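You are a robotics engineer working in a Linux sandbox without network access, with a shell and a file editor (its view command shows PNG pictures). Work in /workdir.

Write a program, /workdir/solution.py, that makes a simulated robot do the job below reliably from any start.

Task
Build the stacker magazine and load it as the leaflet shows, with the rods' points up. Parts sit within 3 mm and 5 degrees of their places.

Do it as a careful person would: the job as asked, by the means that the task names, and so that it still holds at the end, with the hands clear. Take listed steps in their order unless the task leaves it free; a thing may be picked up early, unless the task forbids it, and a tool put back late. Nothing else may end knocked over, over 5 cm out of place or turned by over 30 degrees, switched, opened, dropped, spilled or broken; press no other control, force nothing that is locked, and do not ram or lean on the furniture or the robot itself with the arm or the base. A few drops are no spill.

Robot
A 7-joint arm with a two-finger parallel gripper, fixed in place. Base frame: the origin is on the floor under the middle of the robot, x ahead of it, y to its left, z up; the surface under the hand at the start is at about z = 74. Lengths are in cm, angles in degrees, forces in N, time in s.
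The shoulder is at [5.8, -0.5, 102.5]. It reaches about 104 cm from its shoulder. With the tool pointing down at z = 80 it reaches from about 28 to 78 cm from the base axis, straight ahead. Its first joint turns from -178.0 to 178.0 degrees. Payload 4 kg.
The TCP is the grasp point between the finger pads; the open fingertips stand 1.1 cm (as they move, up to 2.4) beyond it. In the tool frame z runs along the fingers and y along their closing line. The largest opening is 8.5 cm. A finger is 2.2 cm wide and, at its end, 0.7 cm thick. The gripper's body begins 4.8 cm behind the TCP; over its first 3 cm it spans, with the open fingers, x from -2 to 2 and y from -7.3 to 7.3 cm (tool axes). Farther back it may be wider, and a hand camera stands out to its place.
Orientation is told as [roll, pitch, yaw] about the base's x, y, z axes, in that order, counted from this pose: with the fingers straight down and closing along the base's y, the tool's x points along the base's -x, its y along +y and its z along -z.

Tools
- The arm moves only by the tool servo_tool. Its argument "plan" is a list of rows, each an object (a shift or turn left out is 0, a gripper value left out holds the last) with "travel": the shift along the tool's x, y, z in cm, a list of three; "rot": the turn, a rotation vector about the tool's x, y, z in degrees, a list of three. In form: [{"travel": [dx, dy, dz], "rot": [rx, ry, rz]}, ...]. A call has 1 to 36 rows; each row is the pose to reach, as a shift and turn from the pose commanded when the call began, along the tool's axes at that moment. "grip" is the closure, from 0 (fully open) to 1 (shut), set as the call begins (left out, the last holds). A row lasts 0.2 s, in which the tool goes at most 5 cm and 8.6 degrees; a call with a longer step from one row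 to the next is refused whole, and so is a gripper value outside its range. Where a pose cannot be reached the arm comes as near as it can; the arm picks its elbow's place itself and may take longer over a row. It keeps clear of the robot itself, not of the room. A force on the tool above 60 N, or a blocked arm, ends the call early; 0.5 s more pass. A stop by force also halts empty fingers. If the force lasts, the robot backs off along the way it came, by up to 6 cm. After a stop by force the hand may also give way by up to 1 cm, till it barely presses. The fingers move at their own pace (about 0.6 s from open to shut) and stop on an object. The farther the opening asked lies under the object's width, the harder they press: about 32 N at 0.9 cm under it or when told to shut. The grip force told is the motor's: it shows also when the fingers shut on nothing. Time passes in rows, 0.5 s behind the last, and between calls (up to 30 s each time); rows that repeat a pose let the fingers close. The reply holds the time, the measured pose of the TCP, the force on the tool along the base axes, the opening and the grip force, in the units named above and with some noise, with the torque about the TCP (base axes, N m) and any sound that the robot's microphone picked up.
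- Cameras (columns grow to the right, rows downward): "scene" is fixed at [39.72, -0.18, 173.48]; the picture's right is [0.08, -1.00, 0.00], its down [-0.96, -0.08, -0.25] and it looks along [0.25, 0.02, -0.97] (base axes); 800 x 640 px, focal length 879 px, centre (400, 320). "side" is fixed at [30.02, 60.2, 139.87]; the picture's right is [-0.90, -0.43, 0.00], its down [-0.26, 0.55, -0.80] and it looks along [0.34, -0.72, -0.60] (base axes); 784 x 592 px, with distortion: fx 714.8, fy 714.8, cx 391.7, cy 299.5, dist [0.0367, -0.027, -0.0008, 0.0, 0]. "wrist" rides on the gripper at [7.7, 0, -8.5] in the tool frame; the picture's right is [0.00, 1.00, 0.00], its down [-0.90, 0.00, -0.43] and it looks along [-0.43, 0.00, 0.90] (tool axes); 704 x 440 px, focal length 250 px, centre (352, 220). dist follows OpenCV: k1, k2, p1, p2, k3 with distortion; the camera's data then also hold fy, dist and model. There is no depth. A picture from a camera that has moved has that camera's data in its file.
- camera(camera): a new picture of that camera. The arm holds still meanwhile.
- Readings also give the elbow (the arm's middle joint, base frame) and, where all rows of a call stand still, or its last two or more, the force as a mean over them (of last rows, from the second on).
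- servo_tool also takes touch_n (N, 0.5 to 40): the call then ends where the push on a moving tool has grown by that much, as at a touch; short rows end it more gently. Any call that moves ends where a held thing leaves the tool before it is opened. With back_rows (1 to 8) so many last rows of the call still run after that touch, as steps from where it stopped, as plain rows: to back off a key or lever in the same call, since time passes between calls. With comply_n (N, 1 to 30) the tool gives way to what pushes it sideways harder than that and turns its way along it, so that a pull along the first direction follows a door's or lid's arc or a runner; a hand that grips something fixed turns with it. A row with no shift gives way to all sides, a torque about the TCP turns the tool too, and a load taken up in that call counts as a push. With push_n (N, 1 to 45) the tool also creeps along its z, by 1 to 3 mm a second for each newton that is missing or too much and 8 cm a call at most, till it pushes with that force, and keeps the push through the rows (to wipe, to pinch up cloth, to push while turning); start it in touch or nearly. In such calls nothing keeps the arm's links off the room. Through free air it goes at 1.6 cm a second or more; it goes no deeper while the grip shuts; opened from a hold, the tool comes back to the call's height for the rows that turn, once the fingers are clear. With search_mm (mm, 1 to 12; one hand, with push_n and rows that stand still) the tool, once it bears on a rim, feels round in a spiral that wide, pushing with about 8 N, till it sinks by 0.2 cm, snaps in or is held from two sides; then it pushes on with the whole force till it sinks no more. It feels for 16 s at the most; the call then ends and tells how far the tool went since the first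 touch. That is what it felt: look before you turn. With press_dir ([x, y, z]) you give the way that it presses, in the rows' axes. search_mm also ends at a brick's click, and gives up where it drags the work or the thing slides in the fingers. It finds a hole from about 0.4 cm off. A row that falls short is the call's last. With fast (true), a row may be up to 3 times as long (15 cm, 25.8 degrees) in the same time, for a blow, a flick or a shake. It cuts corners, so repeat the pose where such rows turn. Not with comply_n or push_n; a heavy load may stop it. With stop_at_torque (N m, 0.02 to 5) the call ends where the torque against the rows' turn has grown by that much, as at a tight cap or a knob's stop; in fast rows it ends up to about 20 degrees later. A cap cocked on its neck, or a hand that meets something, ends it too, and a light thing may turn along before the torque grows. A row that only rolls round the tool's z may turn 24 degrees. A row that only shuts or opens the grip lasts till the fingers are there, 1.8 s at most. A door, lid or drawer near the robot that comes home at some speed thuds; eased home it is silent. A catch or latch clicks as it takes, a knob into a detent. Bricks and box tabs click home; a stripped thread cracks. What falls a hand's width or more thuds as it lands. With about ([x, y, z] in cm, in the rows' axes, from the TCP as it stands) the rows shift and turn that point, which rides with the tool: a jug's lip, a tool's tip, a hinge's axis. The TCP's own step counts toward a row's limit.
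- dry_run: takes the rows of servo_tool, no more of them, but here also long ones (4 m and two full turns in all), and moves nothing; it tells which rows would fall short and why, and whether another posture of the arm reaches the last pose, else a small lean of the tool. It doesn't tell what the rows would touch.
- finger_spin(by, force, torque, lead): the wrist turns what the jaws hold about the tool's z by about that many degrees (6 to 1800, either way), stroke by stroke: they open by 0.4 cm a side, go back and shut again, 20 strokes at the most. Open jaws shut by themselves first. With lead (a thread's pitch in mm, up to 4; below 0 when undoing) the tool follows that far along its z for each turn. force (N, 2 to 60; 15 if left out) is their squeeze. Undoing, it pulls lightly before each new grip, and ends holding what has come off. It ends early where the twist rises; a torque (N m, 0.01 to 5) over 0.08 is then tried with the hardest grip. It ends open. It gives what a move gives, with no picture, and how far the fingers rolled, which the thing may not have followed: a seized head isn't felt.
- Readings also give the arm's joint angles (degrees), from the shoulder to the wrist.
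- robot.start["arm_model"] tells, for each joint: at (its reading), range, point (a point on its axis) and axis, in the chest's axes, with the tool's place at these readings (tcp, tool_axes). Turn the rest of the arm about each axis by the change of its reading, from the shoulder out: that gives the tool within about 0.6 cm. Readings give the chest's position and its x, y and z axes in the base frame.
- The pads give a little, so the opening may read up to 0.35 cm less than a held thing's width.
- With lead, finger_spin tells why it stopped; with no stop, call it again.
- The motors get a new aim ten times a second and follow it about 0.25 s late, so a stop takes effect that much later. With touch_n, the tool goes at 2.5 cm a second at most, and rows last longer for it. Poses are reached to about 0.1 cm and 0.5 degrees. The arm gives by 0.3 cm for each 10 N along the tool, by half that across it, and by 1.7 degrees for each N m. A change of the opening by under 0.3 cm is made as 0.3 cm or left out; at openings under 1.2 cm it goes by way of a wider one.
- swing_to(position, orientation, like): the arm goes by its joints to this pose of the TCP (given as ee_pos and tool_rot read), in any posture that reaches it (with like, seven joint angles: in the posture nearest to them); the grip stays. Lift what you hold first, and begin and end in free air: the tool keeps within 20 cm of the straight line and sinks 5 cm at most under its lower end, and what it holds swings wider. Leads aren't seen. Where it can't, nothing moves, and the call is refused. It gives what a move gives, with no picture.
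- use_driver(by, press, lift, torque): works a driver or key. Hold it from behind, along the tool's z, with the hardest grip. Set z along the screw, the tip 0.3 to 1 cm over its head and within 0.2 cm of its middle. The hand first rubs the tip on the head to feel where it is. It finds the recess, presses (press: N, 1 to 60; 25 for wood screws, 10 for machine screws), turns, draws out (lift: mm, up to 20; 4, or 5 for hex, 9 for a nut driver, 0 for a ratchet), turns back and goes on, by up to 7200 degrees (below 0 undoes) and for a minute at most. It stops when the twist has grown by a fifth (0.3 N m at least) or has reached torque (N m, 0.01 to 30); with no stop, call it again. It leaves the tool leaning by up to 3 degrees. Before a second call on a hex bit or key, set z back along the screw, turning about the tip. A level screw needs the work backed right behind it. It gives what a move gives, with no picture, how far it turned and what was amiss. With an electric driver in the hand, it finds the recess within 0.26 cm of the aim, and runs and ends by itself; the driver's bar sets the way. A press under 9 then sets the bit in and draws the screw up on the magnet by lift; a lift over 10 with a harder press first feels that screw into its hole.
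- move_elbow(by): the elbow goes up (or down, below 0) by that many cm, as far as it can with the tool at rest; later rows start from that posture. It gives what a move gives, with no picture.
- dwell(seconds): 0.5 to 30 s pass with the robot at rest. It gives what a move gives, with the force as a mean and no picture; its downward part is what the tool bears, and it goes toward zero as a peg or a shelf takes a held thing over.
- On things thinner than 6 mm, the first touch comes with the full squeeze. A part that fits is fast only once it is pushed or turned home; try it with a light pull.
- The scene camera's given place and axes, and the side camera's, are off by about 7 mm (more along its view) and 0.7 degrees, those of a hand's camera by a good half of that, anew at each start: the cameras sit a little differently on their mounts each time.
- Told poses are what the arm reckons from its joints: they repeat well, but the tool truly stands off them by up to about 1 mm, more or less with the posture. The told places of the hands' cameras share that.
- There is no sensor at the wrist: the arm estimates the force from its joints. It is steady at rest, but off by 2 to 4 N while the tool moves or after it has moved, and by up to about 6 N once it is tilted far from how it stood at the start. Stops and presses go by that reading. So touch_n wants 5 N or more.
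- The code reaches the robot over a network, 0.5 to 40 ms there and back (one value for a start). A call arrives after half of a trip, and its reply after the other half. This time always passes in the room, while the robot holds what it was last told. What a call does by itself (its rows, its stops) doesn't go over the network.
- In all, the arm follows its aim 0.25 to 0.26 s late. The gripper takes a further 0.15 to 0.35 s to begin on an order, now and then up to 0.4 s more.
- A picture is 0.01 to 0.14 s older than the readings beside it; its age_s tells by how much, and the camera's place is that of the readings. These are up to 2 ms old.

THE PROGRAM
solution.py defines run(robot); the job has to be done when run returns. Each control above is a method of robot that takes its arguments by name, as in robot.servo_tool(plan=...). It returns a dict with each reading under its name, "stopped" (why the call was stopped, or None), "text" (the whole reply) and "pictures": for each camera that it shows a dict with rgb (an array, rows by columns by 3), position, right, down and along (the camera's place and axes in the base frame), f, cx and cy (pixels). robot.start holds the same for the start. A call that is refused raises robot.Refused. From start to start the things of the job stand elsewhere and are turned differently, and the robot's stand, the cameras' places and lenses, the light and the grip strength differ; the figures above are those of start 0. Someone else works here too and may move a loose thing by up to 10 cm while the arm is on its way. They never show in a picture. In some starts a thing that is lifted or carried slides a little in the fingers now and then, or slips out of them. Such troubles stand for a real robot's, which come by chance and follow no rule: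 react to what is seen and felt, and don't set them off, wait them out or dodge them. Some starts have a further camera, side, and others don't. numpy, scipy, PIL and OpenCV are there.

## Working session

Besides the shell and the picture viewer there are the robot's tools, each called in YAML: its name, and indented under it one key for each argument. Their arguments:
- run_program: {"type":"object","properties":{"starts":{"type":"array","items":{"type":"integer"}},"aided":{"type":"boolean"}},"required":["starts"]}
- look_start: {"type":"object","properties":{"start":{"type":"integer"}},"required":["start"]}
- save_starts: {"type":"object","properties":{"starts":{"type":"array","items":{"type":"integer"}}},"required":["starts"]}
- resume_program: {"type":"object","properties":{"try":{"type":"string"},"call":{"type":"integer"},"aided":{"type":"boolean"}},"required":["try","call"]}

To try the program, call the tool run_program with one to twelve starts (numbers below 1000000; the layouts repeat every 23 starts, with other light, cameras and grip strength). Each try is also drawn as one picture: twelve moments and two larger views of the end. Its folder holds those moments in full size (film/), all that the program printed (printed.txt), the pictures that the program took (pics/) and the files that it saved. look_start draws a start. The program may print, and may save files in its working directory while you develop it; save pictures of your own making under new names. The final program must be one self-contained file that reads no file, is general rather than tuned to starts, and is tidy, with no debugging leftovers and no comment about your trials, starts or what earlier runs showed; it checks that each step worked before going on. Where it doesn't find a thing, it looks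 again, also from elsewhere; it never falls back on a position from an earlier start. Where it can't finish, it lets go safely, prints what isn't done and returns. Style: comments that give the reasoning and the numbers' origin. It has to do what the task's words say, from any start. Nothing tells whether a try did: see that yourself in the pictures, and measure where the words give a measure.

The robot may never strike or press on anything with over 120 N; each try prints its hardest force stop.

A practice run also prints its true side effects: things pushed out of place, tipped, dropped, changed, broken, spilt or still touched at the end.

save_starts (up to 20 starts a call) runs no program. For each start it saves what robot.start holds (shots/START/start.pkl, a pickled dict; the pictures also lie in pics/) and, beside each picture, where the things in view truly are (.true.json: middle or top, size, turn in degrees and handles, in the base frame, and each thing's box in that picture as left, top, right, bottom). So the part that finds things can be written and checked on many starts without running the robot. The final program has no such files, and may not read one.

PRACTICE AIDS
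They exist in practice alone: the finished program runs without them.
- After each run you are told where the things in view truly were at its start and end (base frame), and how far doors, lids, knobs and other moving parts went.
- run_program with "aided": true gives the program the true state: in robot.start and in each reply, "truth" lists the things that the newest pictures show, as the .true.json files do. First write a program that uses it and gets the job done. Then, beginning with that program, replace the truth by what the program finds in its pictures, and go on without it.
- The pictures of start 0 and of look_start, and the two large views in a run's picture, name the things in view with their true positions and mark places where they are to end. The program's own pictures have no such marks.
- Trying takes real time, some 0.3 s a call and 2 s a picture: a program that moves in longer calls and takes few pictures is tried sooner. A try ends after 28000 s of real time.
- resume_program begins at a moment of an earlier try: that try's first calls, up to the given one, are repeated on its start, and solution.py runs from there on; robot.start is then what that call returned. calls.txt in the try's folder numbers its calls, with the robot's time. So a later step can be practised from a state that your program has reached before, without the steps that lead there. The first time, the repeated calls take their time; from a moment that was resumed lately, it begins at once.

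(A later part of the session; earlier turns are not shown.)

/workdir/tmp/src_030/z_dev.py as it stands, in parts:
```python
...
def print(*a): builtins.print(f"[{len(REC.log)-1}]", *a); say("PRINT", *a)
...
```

```bash
cd /workdir; cat src/d_planning.py src/e_bench.py
```

```text
# --------------------------------------------------------------------------------------------
# Choosing how to hold a part
# --------------------------------------------------------------------------------------------

@dataclass(frozen=True)
class Handling:
    depths: tuple       # how far the fingertips go below the part's top, best first
    take: float         # the opening on the way down to the part
    leave: float        # the opening that lets it go between the rods
    headings: tuple = tuple(range(0, 360, 15))
    pitches: tuple = (0, 10, 20, 30, 40)
    shifts: tuple = (0,)
    rolls: tuple = (0,)


HANDLING = {
    # A rod is held over the pads' whole length, so that it can't swivel.
    ROD: Handling((3.8,), 2.6, 2.4),
    STANDING_ROD: Handling((3.8,), 2.6, 2.4),
    # On the 8 mm parts the tips stay 1 mm above the underside, clear of what the part is put on.
    PLATE: Handling((0.7, 0.5, 0.35), 7.0, 6.6, (0, 180), shifts=(0, -1.5, 1.5, -3, 3), rolls=(0, -3, 3)),
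    DISC: Handling((0.7, 0.5), 6.6, 6.0),
    SLUG: Handling((1.3,), 6.8, 6.0),
    FALLEN_ROD: Handling((0.85,), 2.0, 2.0, (0, 180), shifts=(0, -1, 1, -2, 2, -3, 3, -4, 4), rolls=(0, -8, 8)),
    # The hand takes it slantwise behind its point, and stands it up by leaning the other way.
    LAID_OUT_ROD: Handling((1.1,), 2.0, 2.0, (0,), pitches=(50,), shifts=(-1.8,))}


def grips(shape):
    """Ways to hold a part, as (cost, the hand's pose in the part's frame).

    The hand is best upright, in the middle and deep. Pitching it brings the wrist nearer to the
    shoulder; the part then sits towards the fingertips' lower corner.
    """
    ways = HANDLING[shape]
    for heading, pitch, depth, shift, roll in product(ways.headings, ways.pitches, ways.depths,
                                                      ways.shifts, ways.rolls):
        to_corner = 0.02 * pitch
        sunk = depth - (1.1 - to_corner) * np.sin(np.radians(pitch))
        yield (0.12 * pitch + 0.4 * abs(shift) + 8 * (ways.depths[0] - depth) + 0.7 * abs(roll),
               frame((shift, 0, -sunk), (roll, 0, 0)) @ hand_at((0, 0, 0), heading, pitch)
               @ frame((to_corner, 0, -fingertip(shape.width))))


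def solid(thing):
    """Points over a thing's top and down its sides, to the table."""
    top = carry(thing.pose, thing.shape.top())
    rim = carry(thing.pose, thing.shape.rim()[0])
    return np.concatenate([top] + [rim - depth * UP for depth in np.arange(0, top[:, 2].max() - TABLE_Z, 0.7)])


def clearance(hand, opening, obstacles):
    """The least gap between the hand and the obstacles' points.

    The points go down to the table, so this holds for the hand's way down from above too.
    """
    ranges = np.sort(hand_blocks(opening) + [CAMERA_BLOCK, WRIST_BLOCK], axis=-1)
    points = carry(inv(hand), obstacles)
    points = points[(abs(points[:, :2]) < 12).all(axis=1)][:, None]
    outside = np.maximum(np.maximum(ranges[..., 0] - points, points - ranges[..., 1]), 0)
    return norm(outside, axis=-1).min(initial=np.inf)


def awkwardness(hand, held, opening, obstacles, table_z):
    """The cost of a pose at which the fingers have this opening or hold a thing; infinite where it won't do."""
    if not (in_reach(hand) and in_reach(lifted(hand, held))):
        return np.inf
    openings = (opening, held.shape.width) if held else (opening,)
    if min(carry(hand, corners(hand_blocks(w) + [CAMERA_BLOCK]))[:, 2].min() for w in openings) < table_z:
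        return np.inf
    gap = min(clearance(hand, w, obstacles) for w in openings)
    return np.inf if gap < 0.25 else 2 * max(0.0, 1 - gap) ** 2 + 0.003 * abs(twist_of(hand))


def grip_options(thing, obstacles, table_z):
    """The grips for which there is room, cheapest first."""
    options = [(cost + awkwardness(thing.pose @ grip, Thing(thing.shape, inv(grip)), HANDLING[thing.shape].take,
                                   obstacles, table_z), grip) for cost, grip in grips(thing.shape)]
    return sorted((option for option in options if option[0] < np.inf), key=lambda option: option[0])


def overlap(thing, obstacles):
    """How many of the obstacles' points lie in a thing or over it."""
    x, y, z = carry(inv(thing.pose), obstacles).T
    return np.count_nonzero((thing.shape.outside(x, y) < -0.25) & (z > 0.5 - thing.shape.height))


def settled(thing, obstacles, table_z):
    """The thing lying level on whatever is under its middle."""
    under = obstacles[norm(obstacles[:, :2] - thing.pose[:2, 3], axis=1) < 0.4, 2]
    top = under.max(initial=table_z) + thing.shape.height
    return Thing(thing.shape, frame((*thing.pose[:2, 3], top), heading_of(thing.pose) * UP))


def drags(shape):
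    """Ways to drag a part, shortest first: its shifts cm by cm. A rod goes only lengthwise, or it would roll."""
    for length, heading in product((2, 4, 6, 9, 12, 15), range(0, 360, 180 if shape is FALLEN_ROD else 45)):
        yield [frame(carry(frame(turn=heading * UP), (x, 0, 0))) for x in range(length + 1)]


def presses(shape):
    """Poses, in a part's frame, in which the shut fingers bear on its top."""
    spots = product((0, -2, 2, -3.2, 3.2, -4.2, 4.2), (0, -0.6, 0.6)) if shape is FALLEN_ROD else [(0, 0)]
    for (x, y), pitch, heading in product(spots, (0, 10, -10, 20, -20), range(0, 360, 90)):
        yield hand_at((x, y, 0), heading, pitch) @ frame((0, 0, -fingertip(0.0)))


def seats(shape, place):
    """All poses in which a part sits in a place; it may be turned about its own axis."""
    return [place @ frame(turn=turn * UP) for turn in range(0, 360, 15 if shape.round else 180)]

# --------------------------------------------------------------------------------------------
# What is where
# --------------------------------------------------------------------------------------------

TABLE_MIDDLE, TABLE_HALF = np.array([62.0, 3.0]), (34.0, 55.0)      # the arm's working area
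STOCK = {ROD: 6, PLATE: 1, SLUG: 4, DISC: 2}
SEEN = 0.6          # a real rim has at least this share of it on edges, look-alikes have less


def looks(shape):
    """The shapes that a part may show when it is out of its holder."""
    return (FALLEN_ROD, STANDING_ROD) if shape is ROD else (shape,)


class Bench:
    """The things on the table, as last seen."""

    def __init__(self):
        self.z = TABLE_Z
        self.base = self.rack = None
        self.slots = []                     # the rod block's holes that have a rod
        self.loose = []
        self.ghosts = []                    # poses at which a closer look or a grip found nothing
        self.fitted = []                    # what is in the magazine, in the base's frame
        self.rests = self.leaflet = np.empty((0, 3))        # points over them
        self.table = self.grid = None       # where the table is, on a 1 cm grid

    def things(self):
        blocks = [self.base, self.rack, *map(self.rod_in, self.slots)] if self.rack else [self.base]
        return blocks + self.loose + list(map(self.in_place, self.fitted))

    def levels(self, shape, dropped=False):
        """The heights of a thing's top when it lies flat.

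        What was dropped may lie on any other thing, but only the plate on the rods' points.
        """
        floors = [self.z, self.z + REST_HEIGHT][:1 + (dropped or shape in (PLATE, DISC))]
        for thing in self.things() if dropped else []:
            top = thing.pose[2, 3]
            is_floor = thing.shape.height < ROD.height or shape is PLATE
            if is_floor and min(abs(top - floor) for floor in floors) > 0.3:
                floors.append(top)
        return [floor + shape.height for floor in floors]

    def search(self, shape, views, centre=TABLE_MIDDLE, half=TABLE_HALF, dropped=False):
        """The things of a shape that are not in their places yet, best first."""
        for view in views if dropped else []:
            self.hide_lookalikes(view)
        # A standing rod's point shows in some views only, so an average would lose it.
        batches = [[view] for view in views] if shape is STANDING_ROD else [views]
        found = [recognise([guess], views, 0.8) for z, batch in product(self.levels(shape, dropped), batches)
                 for guess in spot(shape, batch, z, centre, half)]
        things = []
        for thing, support in sorted(found, key=lambda pair: -pair[1]):
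            is_new = all(apart(thing.pose, other.pose) > min(3, shape.length) for other in things)
            if support > SEEN and is_new and self.is_possible(thing):
                things.append(thing)
        return [thing for thing in things if not self.in_magazine(thing)]

    def is_possible(self, thing):
        """Whether a thing can be like that: over the table, and lying or leaning on something.

        Between the rods a leaning part isn't seen well enough to be believed.
        """
        solids = self.solids()
        under = solids[norm(solids[:, :2] - thing.pose[:2, 3], axis=1) < thing.shape.length / 2 + 0.5, 2]
        lowest = carry(thing.pose, thing.shape.hull())[:, 2].min()
        x, y, _ = abs(carry(inv(self.base.pose), place_of(thing.pose)))
        most_lean = 12 if thing.shape in (SLUG, DISC) and (x < 6 and y < 3 or not len(under)) else 40
        slack = 0.4 if thing.shape is STANDING_ROD else 1.5     # a lean leaves the height vague
        return (self.z - slack < lowest < under.max(initial=self.z) + slack
                and lean_of(thing.pose) < most_lean and self.over_table(thing).any())

    def refresh(self, thing, views):
        """Updates a thing's pose from the views; someone may have moved it by 10 cm. Tells if it was seen."""
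        flat = [Thing(thing.shape, frame((*thing.pose[:2, 3], z), heading_of(thing.pose) * UP))
                for z in self.levels(thing.shape) if abs(z - thing.pose[2, 3]) < 0.6]
        found, support = recognise(flat + [thing], views)
        if support < SEEN + 0.1 or apart(found.pose, thing.pose) > 0.8:
            others = [other for other in self.loose if other is not thing and other.shape is thing.shape]
            near = [new for new in self.search(thing.shape, views, place_of(thing.pose), 12)
                    if all(apart(new.pose, other.pose) > 3 for other in others)]
            if near:
                found = min(near, key=lambda new: apart(new.pose, thing.pose))
            elif support < SEEN:
                return False
        thing.pose = turned_like(found.pose, thing.pose)
        return True

    def in_magazine(self, thing):
        return any(part.shape is thing.shape and norm(place_of(self.in_place(part).pose) - place_of(thing.pose)) < 1.5
                   for part in self.fitted)

    def note_fitted(self, part):
        self.fitted.append(part)
        self.loose = [thing for thing in self.loose if not self.in_magazine(thing)]

    def missing(self, shape):
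        """How many parts of a shape are not accounted for."""
        return STOCK[shape] - sum(thing.shape in (shape, *looks(shape)) for thing in self.things())

    def is_doubtful(self, thing):
        """Whether something has misled at that place before."""
        return any(apart(thing.pose, ghost) < 3 for ghost in self.ghosts)

    def is_lost(self, shape):
        return self.missing(shape) > 0 or any(thing.shape is shape and self.is_doubtful(thing) for thing in self.loose)

    def take_stock(self, views):
        """Finds everything anew in views of the whole table."""
        green, _, self.grid = plan_view(views, "table", self.z, TABLE_MIDDLE, TABLE_HALF, 1.0)
        # The table goes on under the things, which are less than 15 cm wide.
        self.table = cv2.morphologyEx(np.float32(green > 0.5), cv2.MORPH_CLOSE, np.ones((15, 15)))
        for block in ("base", "rack"):
            known = getattr(self, block)
            for thing in self.search(BASE if block == "base" else RACK, views)[:1]:
                setattr(self, block, Thing(thing.shape, turned_like(thing.pose, known.pose)) if known else thing)
        self.slots = [slot for slot in RACK_HOLES if self.rack and self.is_filled(slot, views)]
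        if not len(self.leaflet):
            self.leaflet = self.find_leaflet(views)
        self.loose = []
        for shape in (PLATE, SLUG, DISC):
            self.note_loose(shape, self.search(shape, views))
        self.rests = self.find_rests(views)
        for shape in STOCK:
            if self.missing(shape) > 0:
                self.note_loose(shape, [thing for look in looks(shape)
                                        for thing in self.search(look, views, dropped=True)])

    def note_loose(self, shape, found):
        """Takes as many of the things found as there are parts missing; what has misled before comes last."""
        for thing in sorted(found, key=self.is_doubtful):
            is_known = any(other.shape is thing.shape and apart(other.pose, thing.pose) < 3 for other in self.loose)
            if self.missing(shape) > 0 and not is_known:
                self.loose.append(thing)

    def is_filled(self, slot, views):
        """An empty hole is at most a third as bright as the block round it, a rod's foot two thirds.

        A hole under a fallen rod looks filled too, until the fingers have found nothing there.
        """
        for view in views:
            hole, around = (view.pixels(carry(self.rack.pose, radius * ROD.rim()[1] + (*slot, 0)))
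                            for radius in (0.3, 1.2))
            blue = view.smooth[..., 2]
            if (view.sample(view.clear, around).min() > 0.99
                    and np.median(view.sample(blue, hole)) < 0.46 * np.median(view.sample(blue, around))):
                return False
        return slot in self.slots or all(
            norm(place_of(ghost) - place_of(self.rod_in(slot).pose)) > 0.5 for ghost in self.ghosts)

    def find_rests(self, views):
        wood, _, grid = plan_view(views, "wood", self.z + REST_HEIGHT, TABLE_MIDDLE, TABLE_HALF, 0.4)
        points = grid[wood > 0.5]
        # Where a disc's orange blends into the green, it passes for wood.
        for disc in (thing for thing in self.loose if thing.shape is DISC):
            points = points[norm(points[:, :2] - disc.pose[:2, 3], axis=1) > DISC.width / 2 + 0.8]
        return points - 0.3 * UP    # so that a fingertip just above a rest counts as clear

    def find_leaflet(self, views):
        """Points over the leaflet, which stands behind the base and leans away."""
        behind = place_of(self.base.pose) + (22, 0, 0)
        for foot in spot(LEAFLET, views, self.z, behind, (10, 20), least=0.3)[:1]:
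            away = np.sign(foot.pose[0, 1])
            return carry(foot.pose, [(x, away * (z / np.tan(np.radians(LEAFLET_SLOPE)) - 2.5), z)
                                     for x in range(-24, 25) for z in range(28)])
        return np.empty((0, 3))

    def rod_in(self, slot):
        return Thing(ROD, self.rack.pose @ frame((*slot, ROD.height - RACK_HOLE_DEPTH)))

    def in_place(self, part):
        return Thing(part.shape, self.base.pose @ part.pose)

    def hide_fitted(self, view, z):
        """Masks what stands in the magazine above a height."""
        for thing in map(self.in_place, self.fitted):
            if thing.pose[2, 3] > z + 0.1:
                view.hide(np.maximum(carry(thing.pose, thing.shape.hull()), (-np.inf, -np.inf, z)))

    def hide_lookalikes(self, view):
        """Masks the known rods' points and the leaflet's lines and dots, which pass for a dropped rod."""
        for rod in (thing for thing in self.things() if thing.shape is ROD):
            view.hide(carry(rod.pose, ROD.rim()[0]))
        if len(self.leaflet):
            view.hide(self.leaflet[self.leaflet[:, 2] > self.z + 1.5])

    def solids(self, but=None):
        others = [thing for thing in self.things() if not (but and np.allclose(thing.pose, but.pose))]
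        return np.concatenate([self.rests, *map(solid, others)])

    def obstacles(self, but=None):
        return np.r_[self.solids(but), self.leaflet]

    def lies_free(self, thing):
        """Whether it lies flat on the table with nothing within 1.5 cm."""
        gaps = cKDTree(self.obstacles(but=thing)[:, :2]).query(carry(thing.pose, thing.shape.top())[:, :2])[0]
        is_flat = abs(thing.pose[2, 3] - self.z - thing.shape.height) < 0.05 and lean_of(thing.pose) < 1
        return is_flat and gaps.min() > 1.5

    def over_table(self, thing):
        """Which points of a thing's hull are over the open table: not beyond its edge, nor on the leaflet."""
        return cKDTree(self.grid[self.table > 0][:, :2]).query(carry(thing.pose, thing.shape.hull())[:, :2])[0] < 1.2

    def free_places(self, shape):
        """Poses on the bare table where there is room for a part and an upright hand reaches it."""
        bare = self.table * np.float32(cKDTree(self.obstacles()[:, :2]).query(self.grid[..., :2])[0] > 1.0)
        margin = 3.0 if shape is FALLEN_ROD else 1.0        # a rod may roll a little
        places = []
        for heading in [0] if shape.round else range(0, 180, 30):
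            fits = mean_over(footprint(shape, heading, 1.0, margin), bare) > 0.995
            places += [frame(point + shape.height * UP, heading * UP) for point in self.grid[::2, ::2][fits[::2, ::2]]
                       if in_reach(hand_at(point + 18 * UP, outwards(point)))]
        return places
```

View /workdir/runs/030_start1024/film.png

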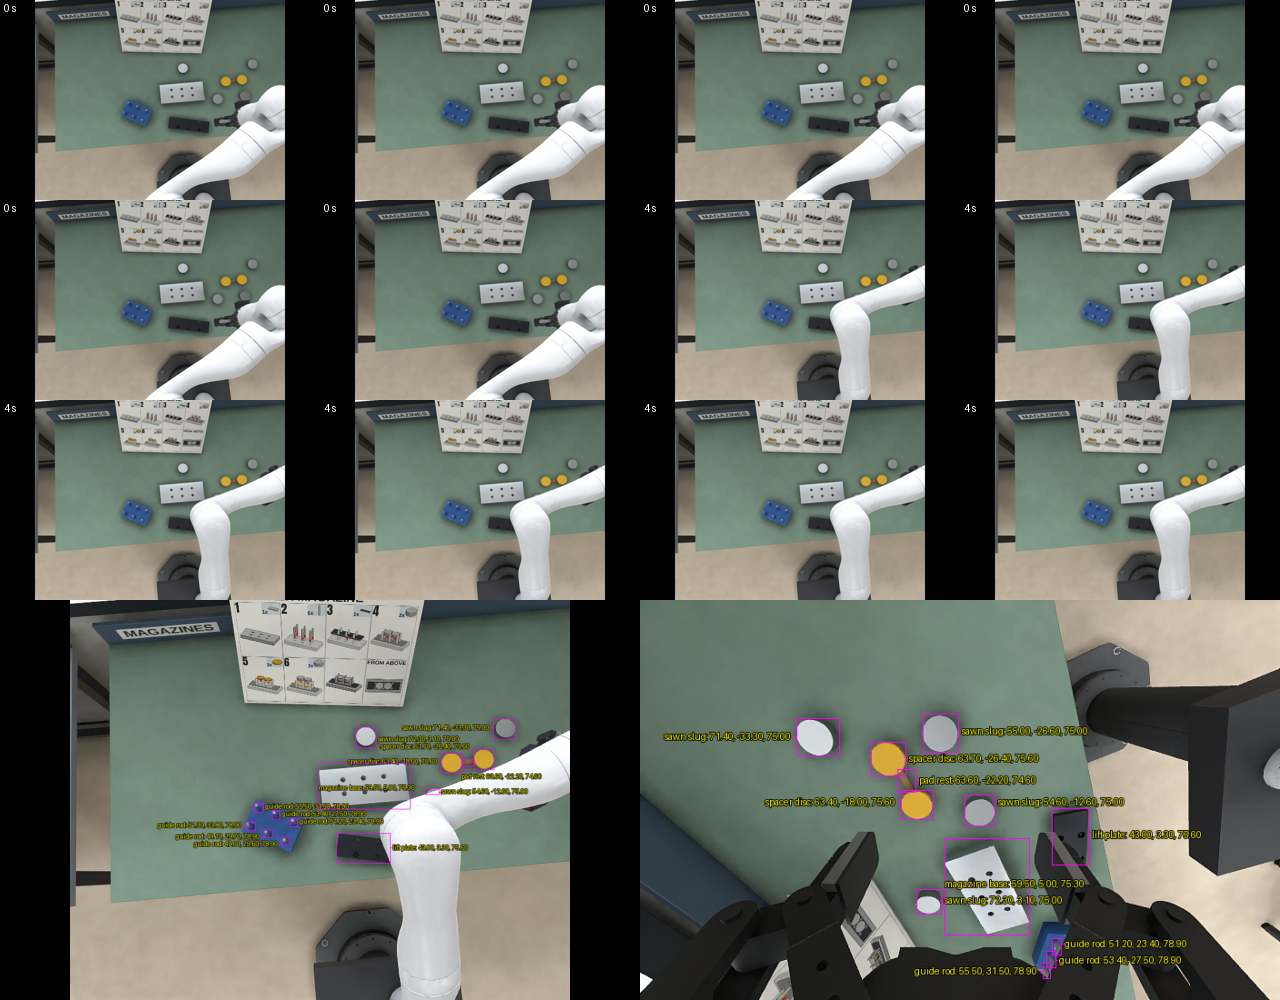

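```bash
cd /workdir; ./build.sh dev; cat build.sh; cat tmp/rp.py; cat tmp/sub.py
```

```text
1648 solution.py
#!/bin/sh
cd /workdir; cat src/[a-f]_*.py > solution.py; [ "$1" = dev ] && cat src/z_dev.py >> solution.py; python -m py_compile solution.py && wc -l solution.py
exec(open('/workdir/tmp/off.py').read())
import os
class Run:
    def __init__(s,name,cal=True):
        s.d='/workdir/runs/'+name; s.log=pickle.load(open(s.d+'/calls.pkl','rb')); s.shots=[i for i,l in enumerate(s.log) if l[0]=='camera']
        st=s.log[0][2]; s.mount=told_mount({'pictures':st['pictures'],'rep':st})
        if os.path.exists(s.d+'/mount.npy'): s.mount=np.load(s.d+'/mount.npy')
        elif cal:
            V=[s.view(i) for i in s.shots[:9]]; g=spot(BASE,V[:4],76.6,TABLE_MIDDLE,TABLE_HALF)[0]; s.mount,s.base,r=calibrate(s.mount,g,V); np.save(s.d+'/mount.npy',s.mount)
    def rep(s,i):
        while 'ee_pos' not in s.log[i][2]: i-=1
        return s.log[i][2]
    def view(s,i):
        p=dict(s.log[i][2]['pictures']['wrist']); p['rgb']=cv2.imread(sorted(glob.glob(s.d+'/pics/*_wrist.png'))[-len(s.shots):][s.shots.index(i)])[...,::-1]
        r=s.rep(i); return View(p,hand_from(r),r['gripper_width'],s.mount)
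    def truth(s,i): return s.log[i][2].get('truth') or []
def P(t): return f"{place_of(t.pose)} h{heading_of(t.pose):.1f} l{lean_of(t.pose):.1f}"
def sub(p,a,b):
    p='/workdir/src/'+p if '/' not in p else p
    s=open(p).read(); assert s.count(a)==1,(p,a,s.count(a)); open(p,'w').write(s.replace(a,b))
```

run_program:
  starts: [1024]

```text
start 1024: the program ran to its end; ended at 4 s after 2 calls; force stops 0; side effects: none; picture: runs/031_start1024/film.png
truly, at the start (base frame, cm): guide rod middle [51.3, 33.8, 78.9], turned -118.0 degrees; guide rod middle [49.1, 29.7, 78.9], turned -118.0 degrees; guide rod middle [47.0, 25.6, 78.9], turned -118.0 degrees; guide rod middle [55.5, 31.5, 78.9], turned -118.0 degrees; guide rod middle [53.4, 27.5, 78.9], turned -118.0 degrees; guide rod middle [51.2, 23.4, 78.9], turned -118.0 degrees; lift plate middle [43.0, 3.3, 75.6], turned -102.0 degrees; sawn slug middle [72.3, 3.1, 75.0], turned 177.0 degrees; sawn slug middle [55.0, -26.6, 75.0], turned 75.0 degrees; spacer disc middle [63.4, -18.0, 75.6], turned -89.0 degrees; sawn slug middle [54.6, -12.6, 75.0], turned 120.0 degrees; sawn slug middle [71.4, -33.3, 75.0], turned -151.0 degrees; spacer disc middle [63.7, -26.4, 75.6], turned -89.0 degrees; magazine base middle [59.5, 5.0, 75.3], turned -90.0 degrees; pad rest middle [63.6, -22.2, 74.6], turned -89.0 degrees
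truly, at the end (base frame, cm): guide rod middle [51.3, 33.8, 78.9], turned -118.0 degrees; guide rod middle [49.1, 29.7, 78.9], turned -118.0 degrees; guide rod middle [47.0, 25.6, 78.9], turned -118.0 degrees; guide rod middle [55.5, 31.5, 78.9], turned -118.0 degrees; guide rod middle [53.4, 27.5, 78.9], turned -118.0 degrees; guide rod middle [51.2, 23.4, 78.9], turned -118.0 degrees; lift plate middle [43.0, 3.3, 75.6], turned -102.0 degrees; sawn slug middle [72.3, 3.1, 75.0], turned 177.0 degrees; sawn slug middle [55.0, -26.6, 75.0], turned 75.0 degrees; spacer disc middle [63.4, -18.0, 75.6], turned -89.0 degrees; sawn slug middle [54.6, -12.6, 75.0], turned 120.0 degrees; sawn slug middle [71.4, -33.3, 75.0], turned -151.0 degrees; spacer disc middle [63.7, -26.4, 75.6], turned -89.0 degrees; pad rest middle [63.6, -22.2, 74.6], turned -89.0 degrees; magazine base middle [59.5, 5.0, 75.3], turned -90.0 degrees
[1] Stopped: the arm was stopped on its way. Not fitted: rod, rod, rod, rod, rod, rod, lift plate, slug, slug, spacer disc, spacer disc, slug, slug.
```

```bash
cd /workdir; cat runs/031_start1024/log.txt; python - <<'E'
import pickle
L=pickle.load(open('runs/031_start1024/calls.pkl','rb'))
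for n,k,r in L:
    print(n,len(k.get('plan',[])),r['text'][:1500]);print()
print(L[0][2]['arm_model'])
E
python - <<'E'
import pickle,glob
for f in sorted(glob.glob('/workdir/shots/*/start.pkl'),key=lambda f:int(f.split('/')[-2])):
    s=pickle.load(open(f,'rb')); print(f.split('/')[-2],s['ee_pos'],s['tool_rot'],s['joint angles'],s['elbow'])
E
```

```text
[  1    3] PRINT Stopped: the arm was stopped on its way. Not fitted: rod, rod, rod, rod, rod, rod, lift plate, slug, slug, spacer disc, spacer disc, slug, slug.
[  2    4] cpu 0.015557540000000036
start 0 t: 0.0
ee_pos: [41.41, -7.09, 108.99]
tool_rot: [-0.1, 0.0, 0.3]
contact_force: [0.0, 0.0, 0.0]
torque: [0.0, 0.0, 0.0]
gripper_width: 8.52
gripper_force: 0.1
joint angles: [-135.1, -34.0, -79.7, 89.7, -33.6, 95.9, -126.2]
elbow: [22.31, 17.79, 137.01]
chest position: [-0.01, 0.02, 102.5]
chest axes: [[1.0, 0.0004, 0.0], [-0.0004, 1.0, 0.0], [0.0, 0.0, 1.0]]

servo_tool 14 t: 2.6
ee_pos: [53.56, -23.8, 102.49]
tool_rot: [-0.1, -0.1, 65.8]
contact_force: [0.0, 1.4, 3.2]
torque: [-0.19, 0.07, -0.09]
gripper_width: 8.52
gripper_force: 0.1
joint angles: [-175.5, -55.9, -87.2, 65.7, -59.2, 105.5, -47.9]
elbow: [41.0, 3.9, 125.61]
out of reach, approached as far as the arm can: row 9 (row 9: joint 1 at its end (1 is at the shoulder); short by 0.6 cm and 2.0 degrees)
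joints allow a turn about the tool's z of: [130.0, -220.0]
chest position: [-0.01, 0.02, 102.5]
chest axes: [[1.0, 0.0, 0.0], [0.0, 1.0, 0.0], [0.0, 0.0, 1.0]]

servo_tool 3 t: 3.7
ee_pos: [53.47, -23.76, 99.94]
tool_rot: [-0.1, -0.1, 65.9]
contact_force: [-0.2, 2.3, 2.9]
mean force: [-0.01, 1.97, 2.48]
torque: [-0.31, -0.09, 0.02]
gripper_width: 8.52
gripper_force: 0.1
joint angles: [-174.4, -57.5, -87.8, 69.5, -59.8, 102.6, -46.2]
elbow: [41.49, 4.61, 124.59]
joints allow a turn about the tool's z of: [130.0, -220.0]
chest position: [-0.01, 0.02, 102.5]
chest axes: [[1.0, 0.0, 0.0], [0.0, 1.0, 0.0], [0.0, 0.0, 1.0]]

{'at': [-135.09, -34.04, -79.7, 89.68, -33.63, 95.94, -126.23], 'range': [[-175.0, 175.0], [-126.0, 126.0], [-175.0, 175.0], [2.0, 145.0], [-175.0, 175.0], [-117.0, 117.0], [-175.0, 175.0]], 'point': [[6.0, 0.0, -12.84], [5.62, 0.38, 0.0], [13.51, 9.15, 17.43], [22.3, 17.75, 34.52], [35.08, 1.38, 36.35], [41.37, -7.08, 37.46], [41.39, -7.09, 20.71]], 'axis': [[0.0, 0.0, 1.0], [0.706, -0.7082, 0.0], [-0.3964, -0.3952, -0.8287], [0.7036, 0.449, -0.5507], [-0.5919, 0.7992, -0.1047], [0.8036, 0.5952, 0.0001], [-0.0008, 0.001, 1.0]], 'slides': [False, False, False, False, False, False, False], 'tcp': [41.41, -7.1, 6.51], 'tool_axes': [[-1.0, -0.0053, -0.0008], [-0.0053, 1.0, -0.001], [0.0008, -0.001, -1.0]]}
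0 [46.56, -27.91, 105.96] [0.0, 0.2, 0.1] [-16.8, 26.7, 29.9, 71.9, -12.9, 84.9, -134.7] [24.21, -6.08, 139.92]
1 [49.18, -21.94, 105.86] [0.0, -0.1, 0.0] [-4.1, 26.4, 38.0, 74.4, -16.0, 84.4, -139.4] [24.99, -2.0, 140.0]
2 [41.26, 28.34, 106.55] [0.0, 0.0, 0.0] [34.8, 19.9, -5.7, 78.6, 2.0, 81.6, 139.6] [18.0, 7.72, 142.1]
3 [50.03, -14.17, 101.71] [-0.1, -0.2, 0.2] [11.7, 26.1, 45.8, 85.1, -18.9, 76.5, -144.4] [24.7, 3.11, 140.1]
4 [45.91, 2.64, 107.19] [0.0, -0.1, 0.0] [-45.0, 40.6, -93.4, 86.0, 40.7, 95.2, 134.9] [24.2, -19.81, 134.9]
5 [36.21, 28.33, 100.12] [0.0, 0.0, 0.1] [38.7, 17.1, -5.6, 94.8, 1.8, 68.2, 135.3] [15.91, 7.3, 142.69]
6 [51.3, -17.95, 103.57] [0.0, 0.0, 0.0] [0.0, 27.2, 35.6, 76.9, -15.6, 80.7, -144.9] [25.6, -0.71, 139.7]
7 [50.09, -14.11, 105.87] [0.0, -0.1, 0.1] [10.6, 24.4, 44.7, 79.0, -17.0, 83.3, -146.5] [23.58, 2.6, 140.59]
8 [44.75, 10.49, 109.38] [0.0, 0.0, 0.1] [-30.3, 25.3, -70.3, 82.3, 23.8, 88.8, 141.4] [20.61, -9.59, 140.78]
9 [49.18, -23.14, 99.7] [0.0, 0.0, 0.0] [-8.0, 28.6, 32.8, 81.5, -15.6, 74.4, -138.3] [26.19, -3.49, 139.2]
10 [48.96, -23.65, 101.23] [0.0, -0.1, 0.0] [-6.6, 28.5, 36.5, 79.6, -17.0, 77.2, -136.5] [26.21, -3.0, 139.31]
11 [35.5, 27.45, 100.36] [0.0, 0.0, 0.0] [36.7, 15.7, -7.9, 96.4, 2.3, 68.1, 134.9] [15.42, 6.3, 142.98]
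12 [35.19, -29.7, 109.23] [-0.2, -0.2, 0.0] [-45.1, 14.0, 0.9, 81.7, -0.2, 84.1, -134.1] [12.8, -7.6, 143.31]
13 [31.97, 36.38, 104.82] [0.0, 0.1, 0.1] [55.0, 19.3, 1.2, 82.4, -0.5, 78.3, 126.2] [14.4, 11.11, 142.2]
14 [52.26, -14.99, 102.07] [0.0, -0.1, 0.0] [7.0, 28.5, 41.2, 79.4, -18.7, 78.9, -145.7] [26.39, 1.81, 139.31]
15 [43.61, 29.46, 106.47] [0.1, 0.0, 0.0] [32.2, 23.5, -8.9, 73.5, 3.5, 83.2, 139.2] [20.41, 8.39, 141.11]
16 [41.75, -19.28, 106.95] [-0.1, -0.1, 0.1] [-2.6, 14.1, 34.0, 87.9, -8.0, 80.3, -142.9] [16.61, -1.08, 143.19]
17 [31.39, 35.69, 104.94] [0.0, 0.0, 0.1] [53.0, 18.2, -1.9, 84.0, 0.6, 77.9, 125.1] [14.3, 10.1, 142.49]
18 [47.35, 17.31, 100.32] [0.0, 0.0, 0.0] [-5.2, 26.9, -42.5, 87.2, 18.6, 73.1, 140.4] [24.48, -2.41, 140.21]
19 [47.1, 21.75, 102.68] [0.0, 0.0, 0.0] [5.0, 26.5, -35.9, 80.9, 15.6, 77.5, 138.6] [24.5, 0.98, 140.3]
20 [36.99, -23.65, 99.92] [0.0, 0.0, 0.0] [-22.1, 14.0, 19.5, 99.9, -5.0, 67.0, -137.0] [15.39, -4.41, 143.3]
21 [43.08, -15.88, 108.33] [-0.1, 0.1, 0.0] [-1.6, 13.0, 28.2, 86.0, -6.1, 82.6, -150.1] [15.8, -0.91, 143.4]
22 [43.0, 16.38, 104.34] [0.0, 0.0, 0.0] [-9.8, 19.4, -46.1, 89.9, 14.3, 76.7, 142.0] [19.21, -3.01, 142.31]
23 [39.78, 23.08, 109.38] [0.1, 0.0, 0.1] [29.3, 13.4, -6.3, 82.3, 1.4, 84.3, 144.5] [14.7, 4.31, 143.39]
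24 [44.48, -26.44, 109.1] [0.0, 0.0, 0.0] [-15.0, 22.5, 31.2, 72.5, -11.4, 88.1, -135.4] [21.69, -4.8, 141.2]
25 [38.15, 25.62, 101.65] [-0.1, 0.0, 0.0] [26.7, 16.7, -15.4, 93.0, 4.7, 70.9, 137.0] [16.88, 4.9, 142.81]
26 [36.09, 28.55, 101.27] [0.0, -0.1, -0.1] [39.9, 16.5, -4.6, 93.3, 1.5, 70.1, 135.1] [15.5, 7.2, 142.81]
27 [44.54, -31.86, 99.29] [0.0, 0.0, 0.1] [-28.0, 28.7, 19.1, 79.4, -9.4, 73.5, -132.3] [23.71, -10.1, 139.3]
28 [32.81, 32.13, 104.04] [-0.2, 0.1, -0.4] [48.2, 16.1, -2.4, 88.6, 0.7, 75.6, 128.9] [14.08, 8.31, 142.9]
29 [48.51, 7.35, 105.09] [0.0, 0.0, 0.0] [-29.5, 28.9, -63.1, 83.6, 25.8, 83.0, 146.3] [22.88, -10.53, 139.61]
30 [44.92, -9.93, 108.95] [0.0, 0.0, 0.1] [-0.8, 12.2, 17.6, 85.0, -3.7, 83.3, -161.5] [15.09, -0.7, 143.6]
31 [33.71, 34.16, 100.14] [0.1, 0.0, 0.0] [50.2, 20.1, -0.8, 90.2, 0.3, 69.7, 129.0] [15.71, 10.81, 141.98]
32 [33.7, 25.47, 108.83] [-0.1, 0.0, 0.0] [36.6, 9.1, -7.0, 88.8, 1.2, 82.2, 136.4] [11.6, 3.51, 144.0]
33 [35.23, 30.58, 108.91] [0.0, 0.0, -0.1] [46.4, 15.2, 0.5, 80.7, -0.2, 84.1, 134.0] [13.99, 7.6, 143.09]
34 [47.91, 19.91, 99.08] [0.1, -0.1, 0.0] [1.7, 28.2, -36.6, 85.8, 17.3, 71.6, 139.5] [25.59, -0.1, 139.7]
35 [47.27, 26.83, 104.87] [0.0, 0.0, 0.1] [21.2, 26.9, -19.4, 72.5, 8.7, 82.0, 140.2] [23.8, 6.28, 140.11]
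36 [47.16, 18.58, 104.27] [0.0, 0.0, 0.0] [-1.4, 24.8, -39.4, 81.4, 15.8, 79.4, 141.7] [23.31, -1.13, 140.79]
37 [45.59, 29.51, 103.95] [0.0, 0.0, 0.0] [29.9, 26.5, -11.0, 73.6, 4.9, 80.2, 139.5] [22.5, 8.81, 140.2]
38 [36.8, 29.37, 103.09] [0.0, 0.0, 0.0] [40.2, 17.2, -4.4, 88.9, 1.4, 74.0, 135.2] [15.79, 7.6, 142.72]
39 [48.74, -24.0, 105.29] [0.0, 0.0, 0.0] [-8.7, 27.0, 34.7, 73.7, -15.1, 83.8, -138.0] [25.09, -3.61, 139.81]
```

save_starts:
  starts: [2000,2001,2002,2003,2004,2005,2006,2007,2008,2009,2010,2011,2012,2013,2014,2015,2016,2017,2018,2019]

```text
shots/2000: start.pkl, pics/000_scene.true.json, pics/000_wrist.true.json, pics/000_side.true.json
shots/2001: start.pkl, pics/000_scene.true.json, pics/000_wrist.true.json, pics/000_side.true.json
shots/2002: start.pkl, pics/000_scene.true.json, pics/000_wrist.true.json, pics/000_side.true.json
shots/2003: start.pkl, pics/000_scene.true.json, pics/000_wrist.true.json, pics/000_side.true.json
shots/2004: start.pkl, pics/000_scene.true.json, pics/000_wrist.true.json, pics/000_side.true.json
shots/2005: start.pkl, pics/000_scene.true.json, pics/000_wrist.true.json, pics/000_side.true.json
shots/2006: start.pkl, pics/000_scene.true.json, pics/000_wrist.true.json, pics/000_side.true.json
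shots/2007: start.pkl, pics/000_scene.true.json, pics/000_wrist.true.json, pics/000_side.true.json
shots/2008: start.pkl, pics/000_scene.true.json, pics/000_wrist.true.json, pics/000_side.true.json
shots/2009: start.pkl, pics/000_scene.true.json, pics/000_wrist.true.json, pics/000_side.true.json
shots/2010: start.pkl, pics/000_scene.true.json, pics/000_wrist.true.json, pics/000_side.true.json
shots/2011: start.pkl, pics/000_scene.true.json, pics/000_wrist.true.json, pics/000_side.true.json
shots/2012: start.pkl, pics/000_scene.true.json, pics/000_wrist.true.json, pics/000_side.true.json
shots/2013: start.pkl, pics/000_scene.true.json, pics/000_wrist.true.json, pics/000_side.true.json
shots/2014: start.pkl, pics/000_scene.true.json, pics/000_wrist.true.json, pics/000_side.true.json
shots/2015: start.pkl, pics/000_scene.true.json, pics/000_wrist.true.json, pics/000_side.true.json
shots/2016: start.pkl, pics/000_scene.true.json, pics/000_wrist.true.json, pics/000_side.true.json
shots/2017: start.pkl, pics/000_scene.true.json, pics/000_wrist.true.json, pics/000_side.true.json
shots/2018: start.pkl, pics/000_scene.true.json, pics/000_wrist.true.json, pics/000_side.true.json
shots/2019: start.pkl, pics/000_scene.true.json, pics/000_wrist.true.json, pics/000_side.true.json
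```

```bash
cd /workdir; python - <<'E'
import pickle,glob,numpy as np
np.set_printoptions(suppress=True,precision=0,linewidth=170)
allj=[];short=0
for f in sorted(glob.glob('runs/0[12]*/calls.pkl')):
    try:L=pickle.load(open(f,'rb'))
    except Exception as e: continue
    J=np.array([r['joint angles'] for n,k,r in L if 'joint angles' in r])
    s=[r['text'].split('out of reach')[1][:110].split('\n')[0] for n,k,r in L if 'out of reach' in r.get('text','')]
    allj.append(J)
    if s or J[:,1].min()<5 or abs(J[:,2]).max()>95: print(f.split('/')[1],J.min(0),J.max(0),len(s),s[:1])
J=np.concatenate(allj);print(len(allj),J.min(0),J.max(0))
E
```

```text
015_start15 [ -35.   17.   -9.   24.  -89.    2. -121.] [ 88.  84. 100. 127.  16. 107. 143.] 0 []
67 [ -94.   12.  -93.   17.  -91.  -45. -158.] [109.  90. 100. 144. 118. 116. 143.]
```

```bash
cd /workdir; python - <<'E'
import pickle,glob
for f in sorted(glob.glob('/workdir/shots/2???/start.pkl'),key=lambda f:int(f.split('/')[-2])):
    s=pickle.load(open(f,'rb')); print(f.split('/')[-2],s['ee_pos'],s['joint angles'],s['elbow'])
E
python - <<'E'
import pickle,glob,numpy as np
for f in sorted(glob.glob('/workdir/runs/*/calls.pkl')):
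    try:L=pickle.load(open(f,'rb'))
    except Exception as e: continue
    try: j=L[0][2]['joint angles']
    except Exception: continue
    if j[1]<10 or abs(j[2])>60: print(f.split('/')[-2],L[0][2]['ee_pos'],j)
E
```

```text
2000 [41.92, 18.95, 100.25] [3.5, 18.8, -32.4, 95.4, 10.7, 68.9, 141.6] [19.29, 0.21, 142.4]
2001 [45.57, -6.54, 105.62] [117.9, -45.5, 79.0, 91.5, 44.9, 96.5, 143.8] [20.8, -25.6, 132.43]
2002 [47.8, -11.68, 102.03] [18.1, 22.6, 49.1, 90.1, -17.5, 75.2, -146.6] [22.0, 4.38, 141.1]
2003 [48.66, -24.09, 100.8] [-7.6, 28.7, 35.9, 80.1, -16.8, 76.6, -135.9] [26.31, -3.39, 139.2]
2004 [54.35, -1.76, 100.17] [-40.1, 50.8, -84.1, 79.7, 50.5, 91.9, 141.7] [29.91, -21.62, 129.59]
2005 [49.31, -28.44, 99.18] [-17.7, 32.0, 27.2, 75.6, -14.5, 75.8, -135.0] [27.3, -7.4, 138.01]
2006 [40.14, 26.02, 101.73] [23.1, 19.4, -19.4, 89.6, 6.7, 72.1, 136.5] [18.92, 4.92, 142.21]
2007 [45.03, 9.27, 109.42] [-32.0, 25.0, -69.9, 82.3, 23.4, 88.6, 143.5] [20.1, -10.0, 140.9]
2008 [33.26, 27.14, 102.87] [38.9, 12.1, -7.1, 96.2, 1.5, 71.8, 133.6] [13.09, 5.09, 143.61]
2009 [45.02, -4.26, 104.06] [-136.0, -41.1, -83.1, 92.0, -40.9, 93.0, -127.4] [25.51, 20.32, 133.79]
2010 [49.91, -1.25, 108.53] [131.6, -43.7, 85.3, 79.9, 44.5, 100.4, 142.0] [25.81, -20.61, 133.39]
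2011 [27.7, 36.71, 107.93] [59.0, 15.8, -0.2, 81.7, 0.0, 82.4, 120.8] [12.4, 9.5, 143.0]
2012 [45.69, 4.9, 108.41] [-40.8, 29.1, -77.4, 84.1, 28.3, 89.0, 144.6] [20.41, -13.8, 139.58]
2013 [45.15, 8.85, 107.28] [-21.7, 17.9, -47.0, 86.1, 13.1, 81.5, 154.2] [17.41, -5.3, 142.7]
2014 [53.84, -7.35, 102.49] [16.7, 28.2, 41.9, 79.3, -18.7, 79.5, -154.8] [25.59, 5.19, 139.4]
2015 [42.73, -16.86, 108.77] [-1.0, 13.2, 31.2, 85.1, -6.8, 83.5, -147.8] [15.91, -0.81, 143.39]
2016 [50.95, -18.94, 101.24] [1.4, 28.9, 40.0, 80.1, -18.5, 77.6, -141.0] [26.69, -0.2, 139.09]
2017 [31.09, 33.87, 107.74] [51.9, 15.2, -1.8, 82.8, 0.5, 82.0, 126.3] [13.21, 8.4, 143.12]
2018 [30.41, 34.45, 103.41] [54.3, 16.5, 0.0, 89.1, -0.2, 74.4, 125.5] [13.41, 9.4, 142.8]
2019 [36.91, 27.45, 107.05] [34.6, 14.6, -9.0, 85.2, 2.3, 80.4, 136.3] [15.01, 5.51, 143.2]
020_start8 [44.75, 10.49, 109.38] [-30.3, 25.3, -70.3, 82.3, 23.8, 88.8, 141.4]
021_start4 [45.91, 2.64, 107.19] [-45.0, 40.6, -93.4, 86.0, 40.7, 95.2, 134.9]
031_start1024 [41.41, -7.09, 108.99] [-135.1, -34.0, -79.7, 89.7, -33.6, 95.9, -126.2]
```

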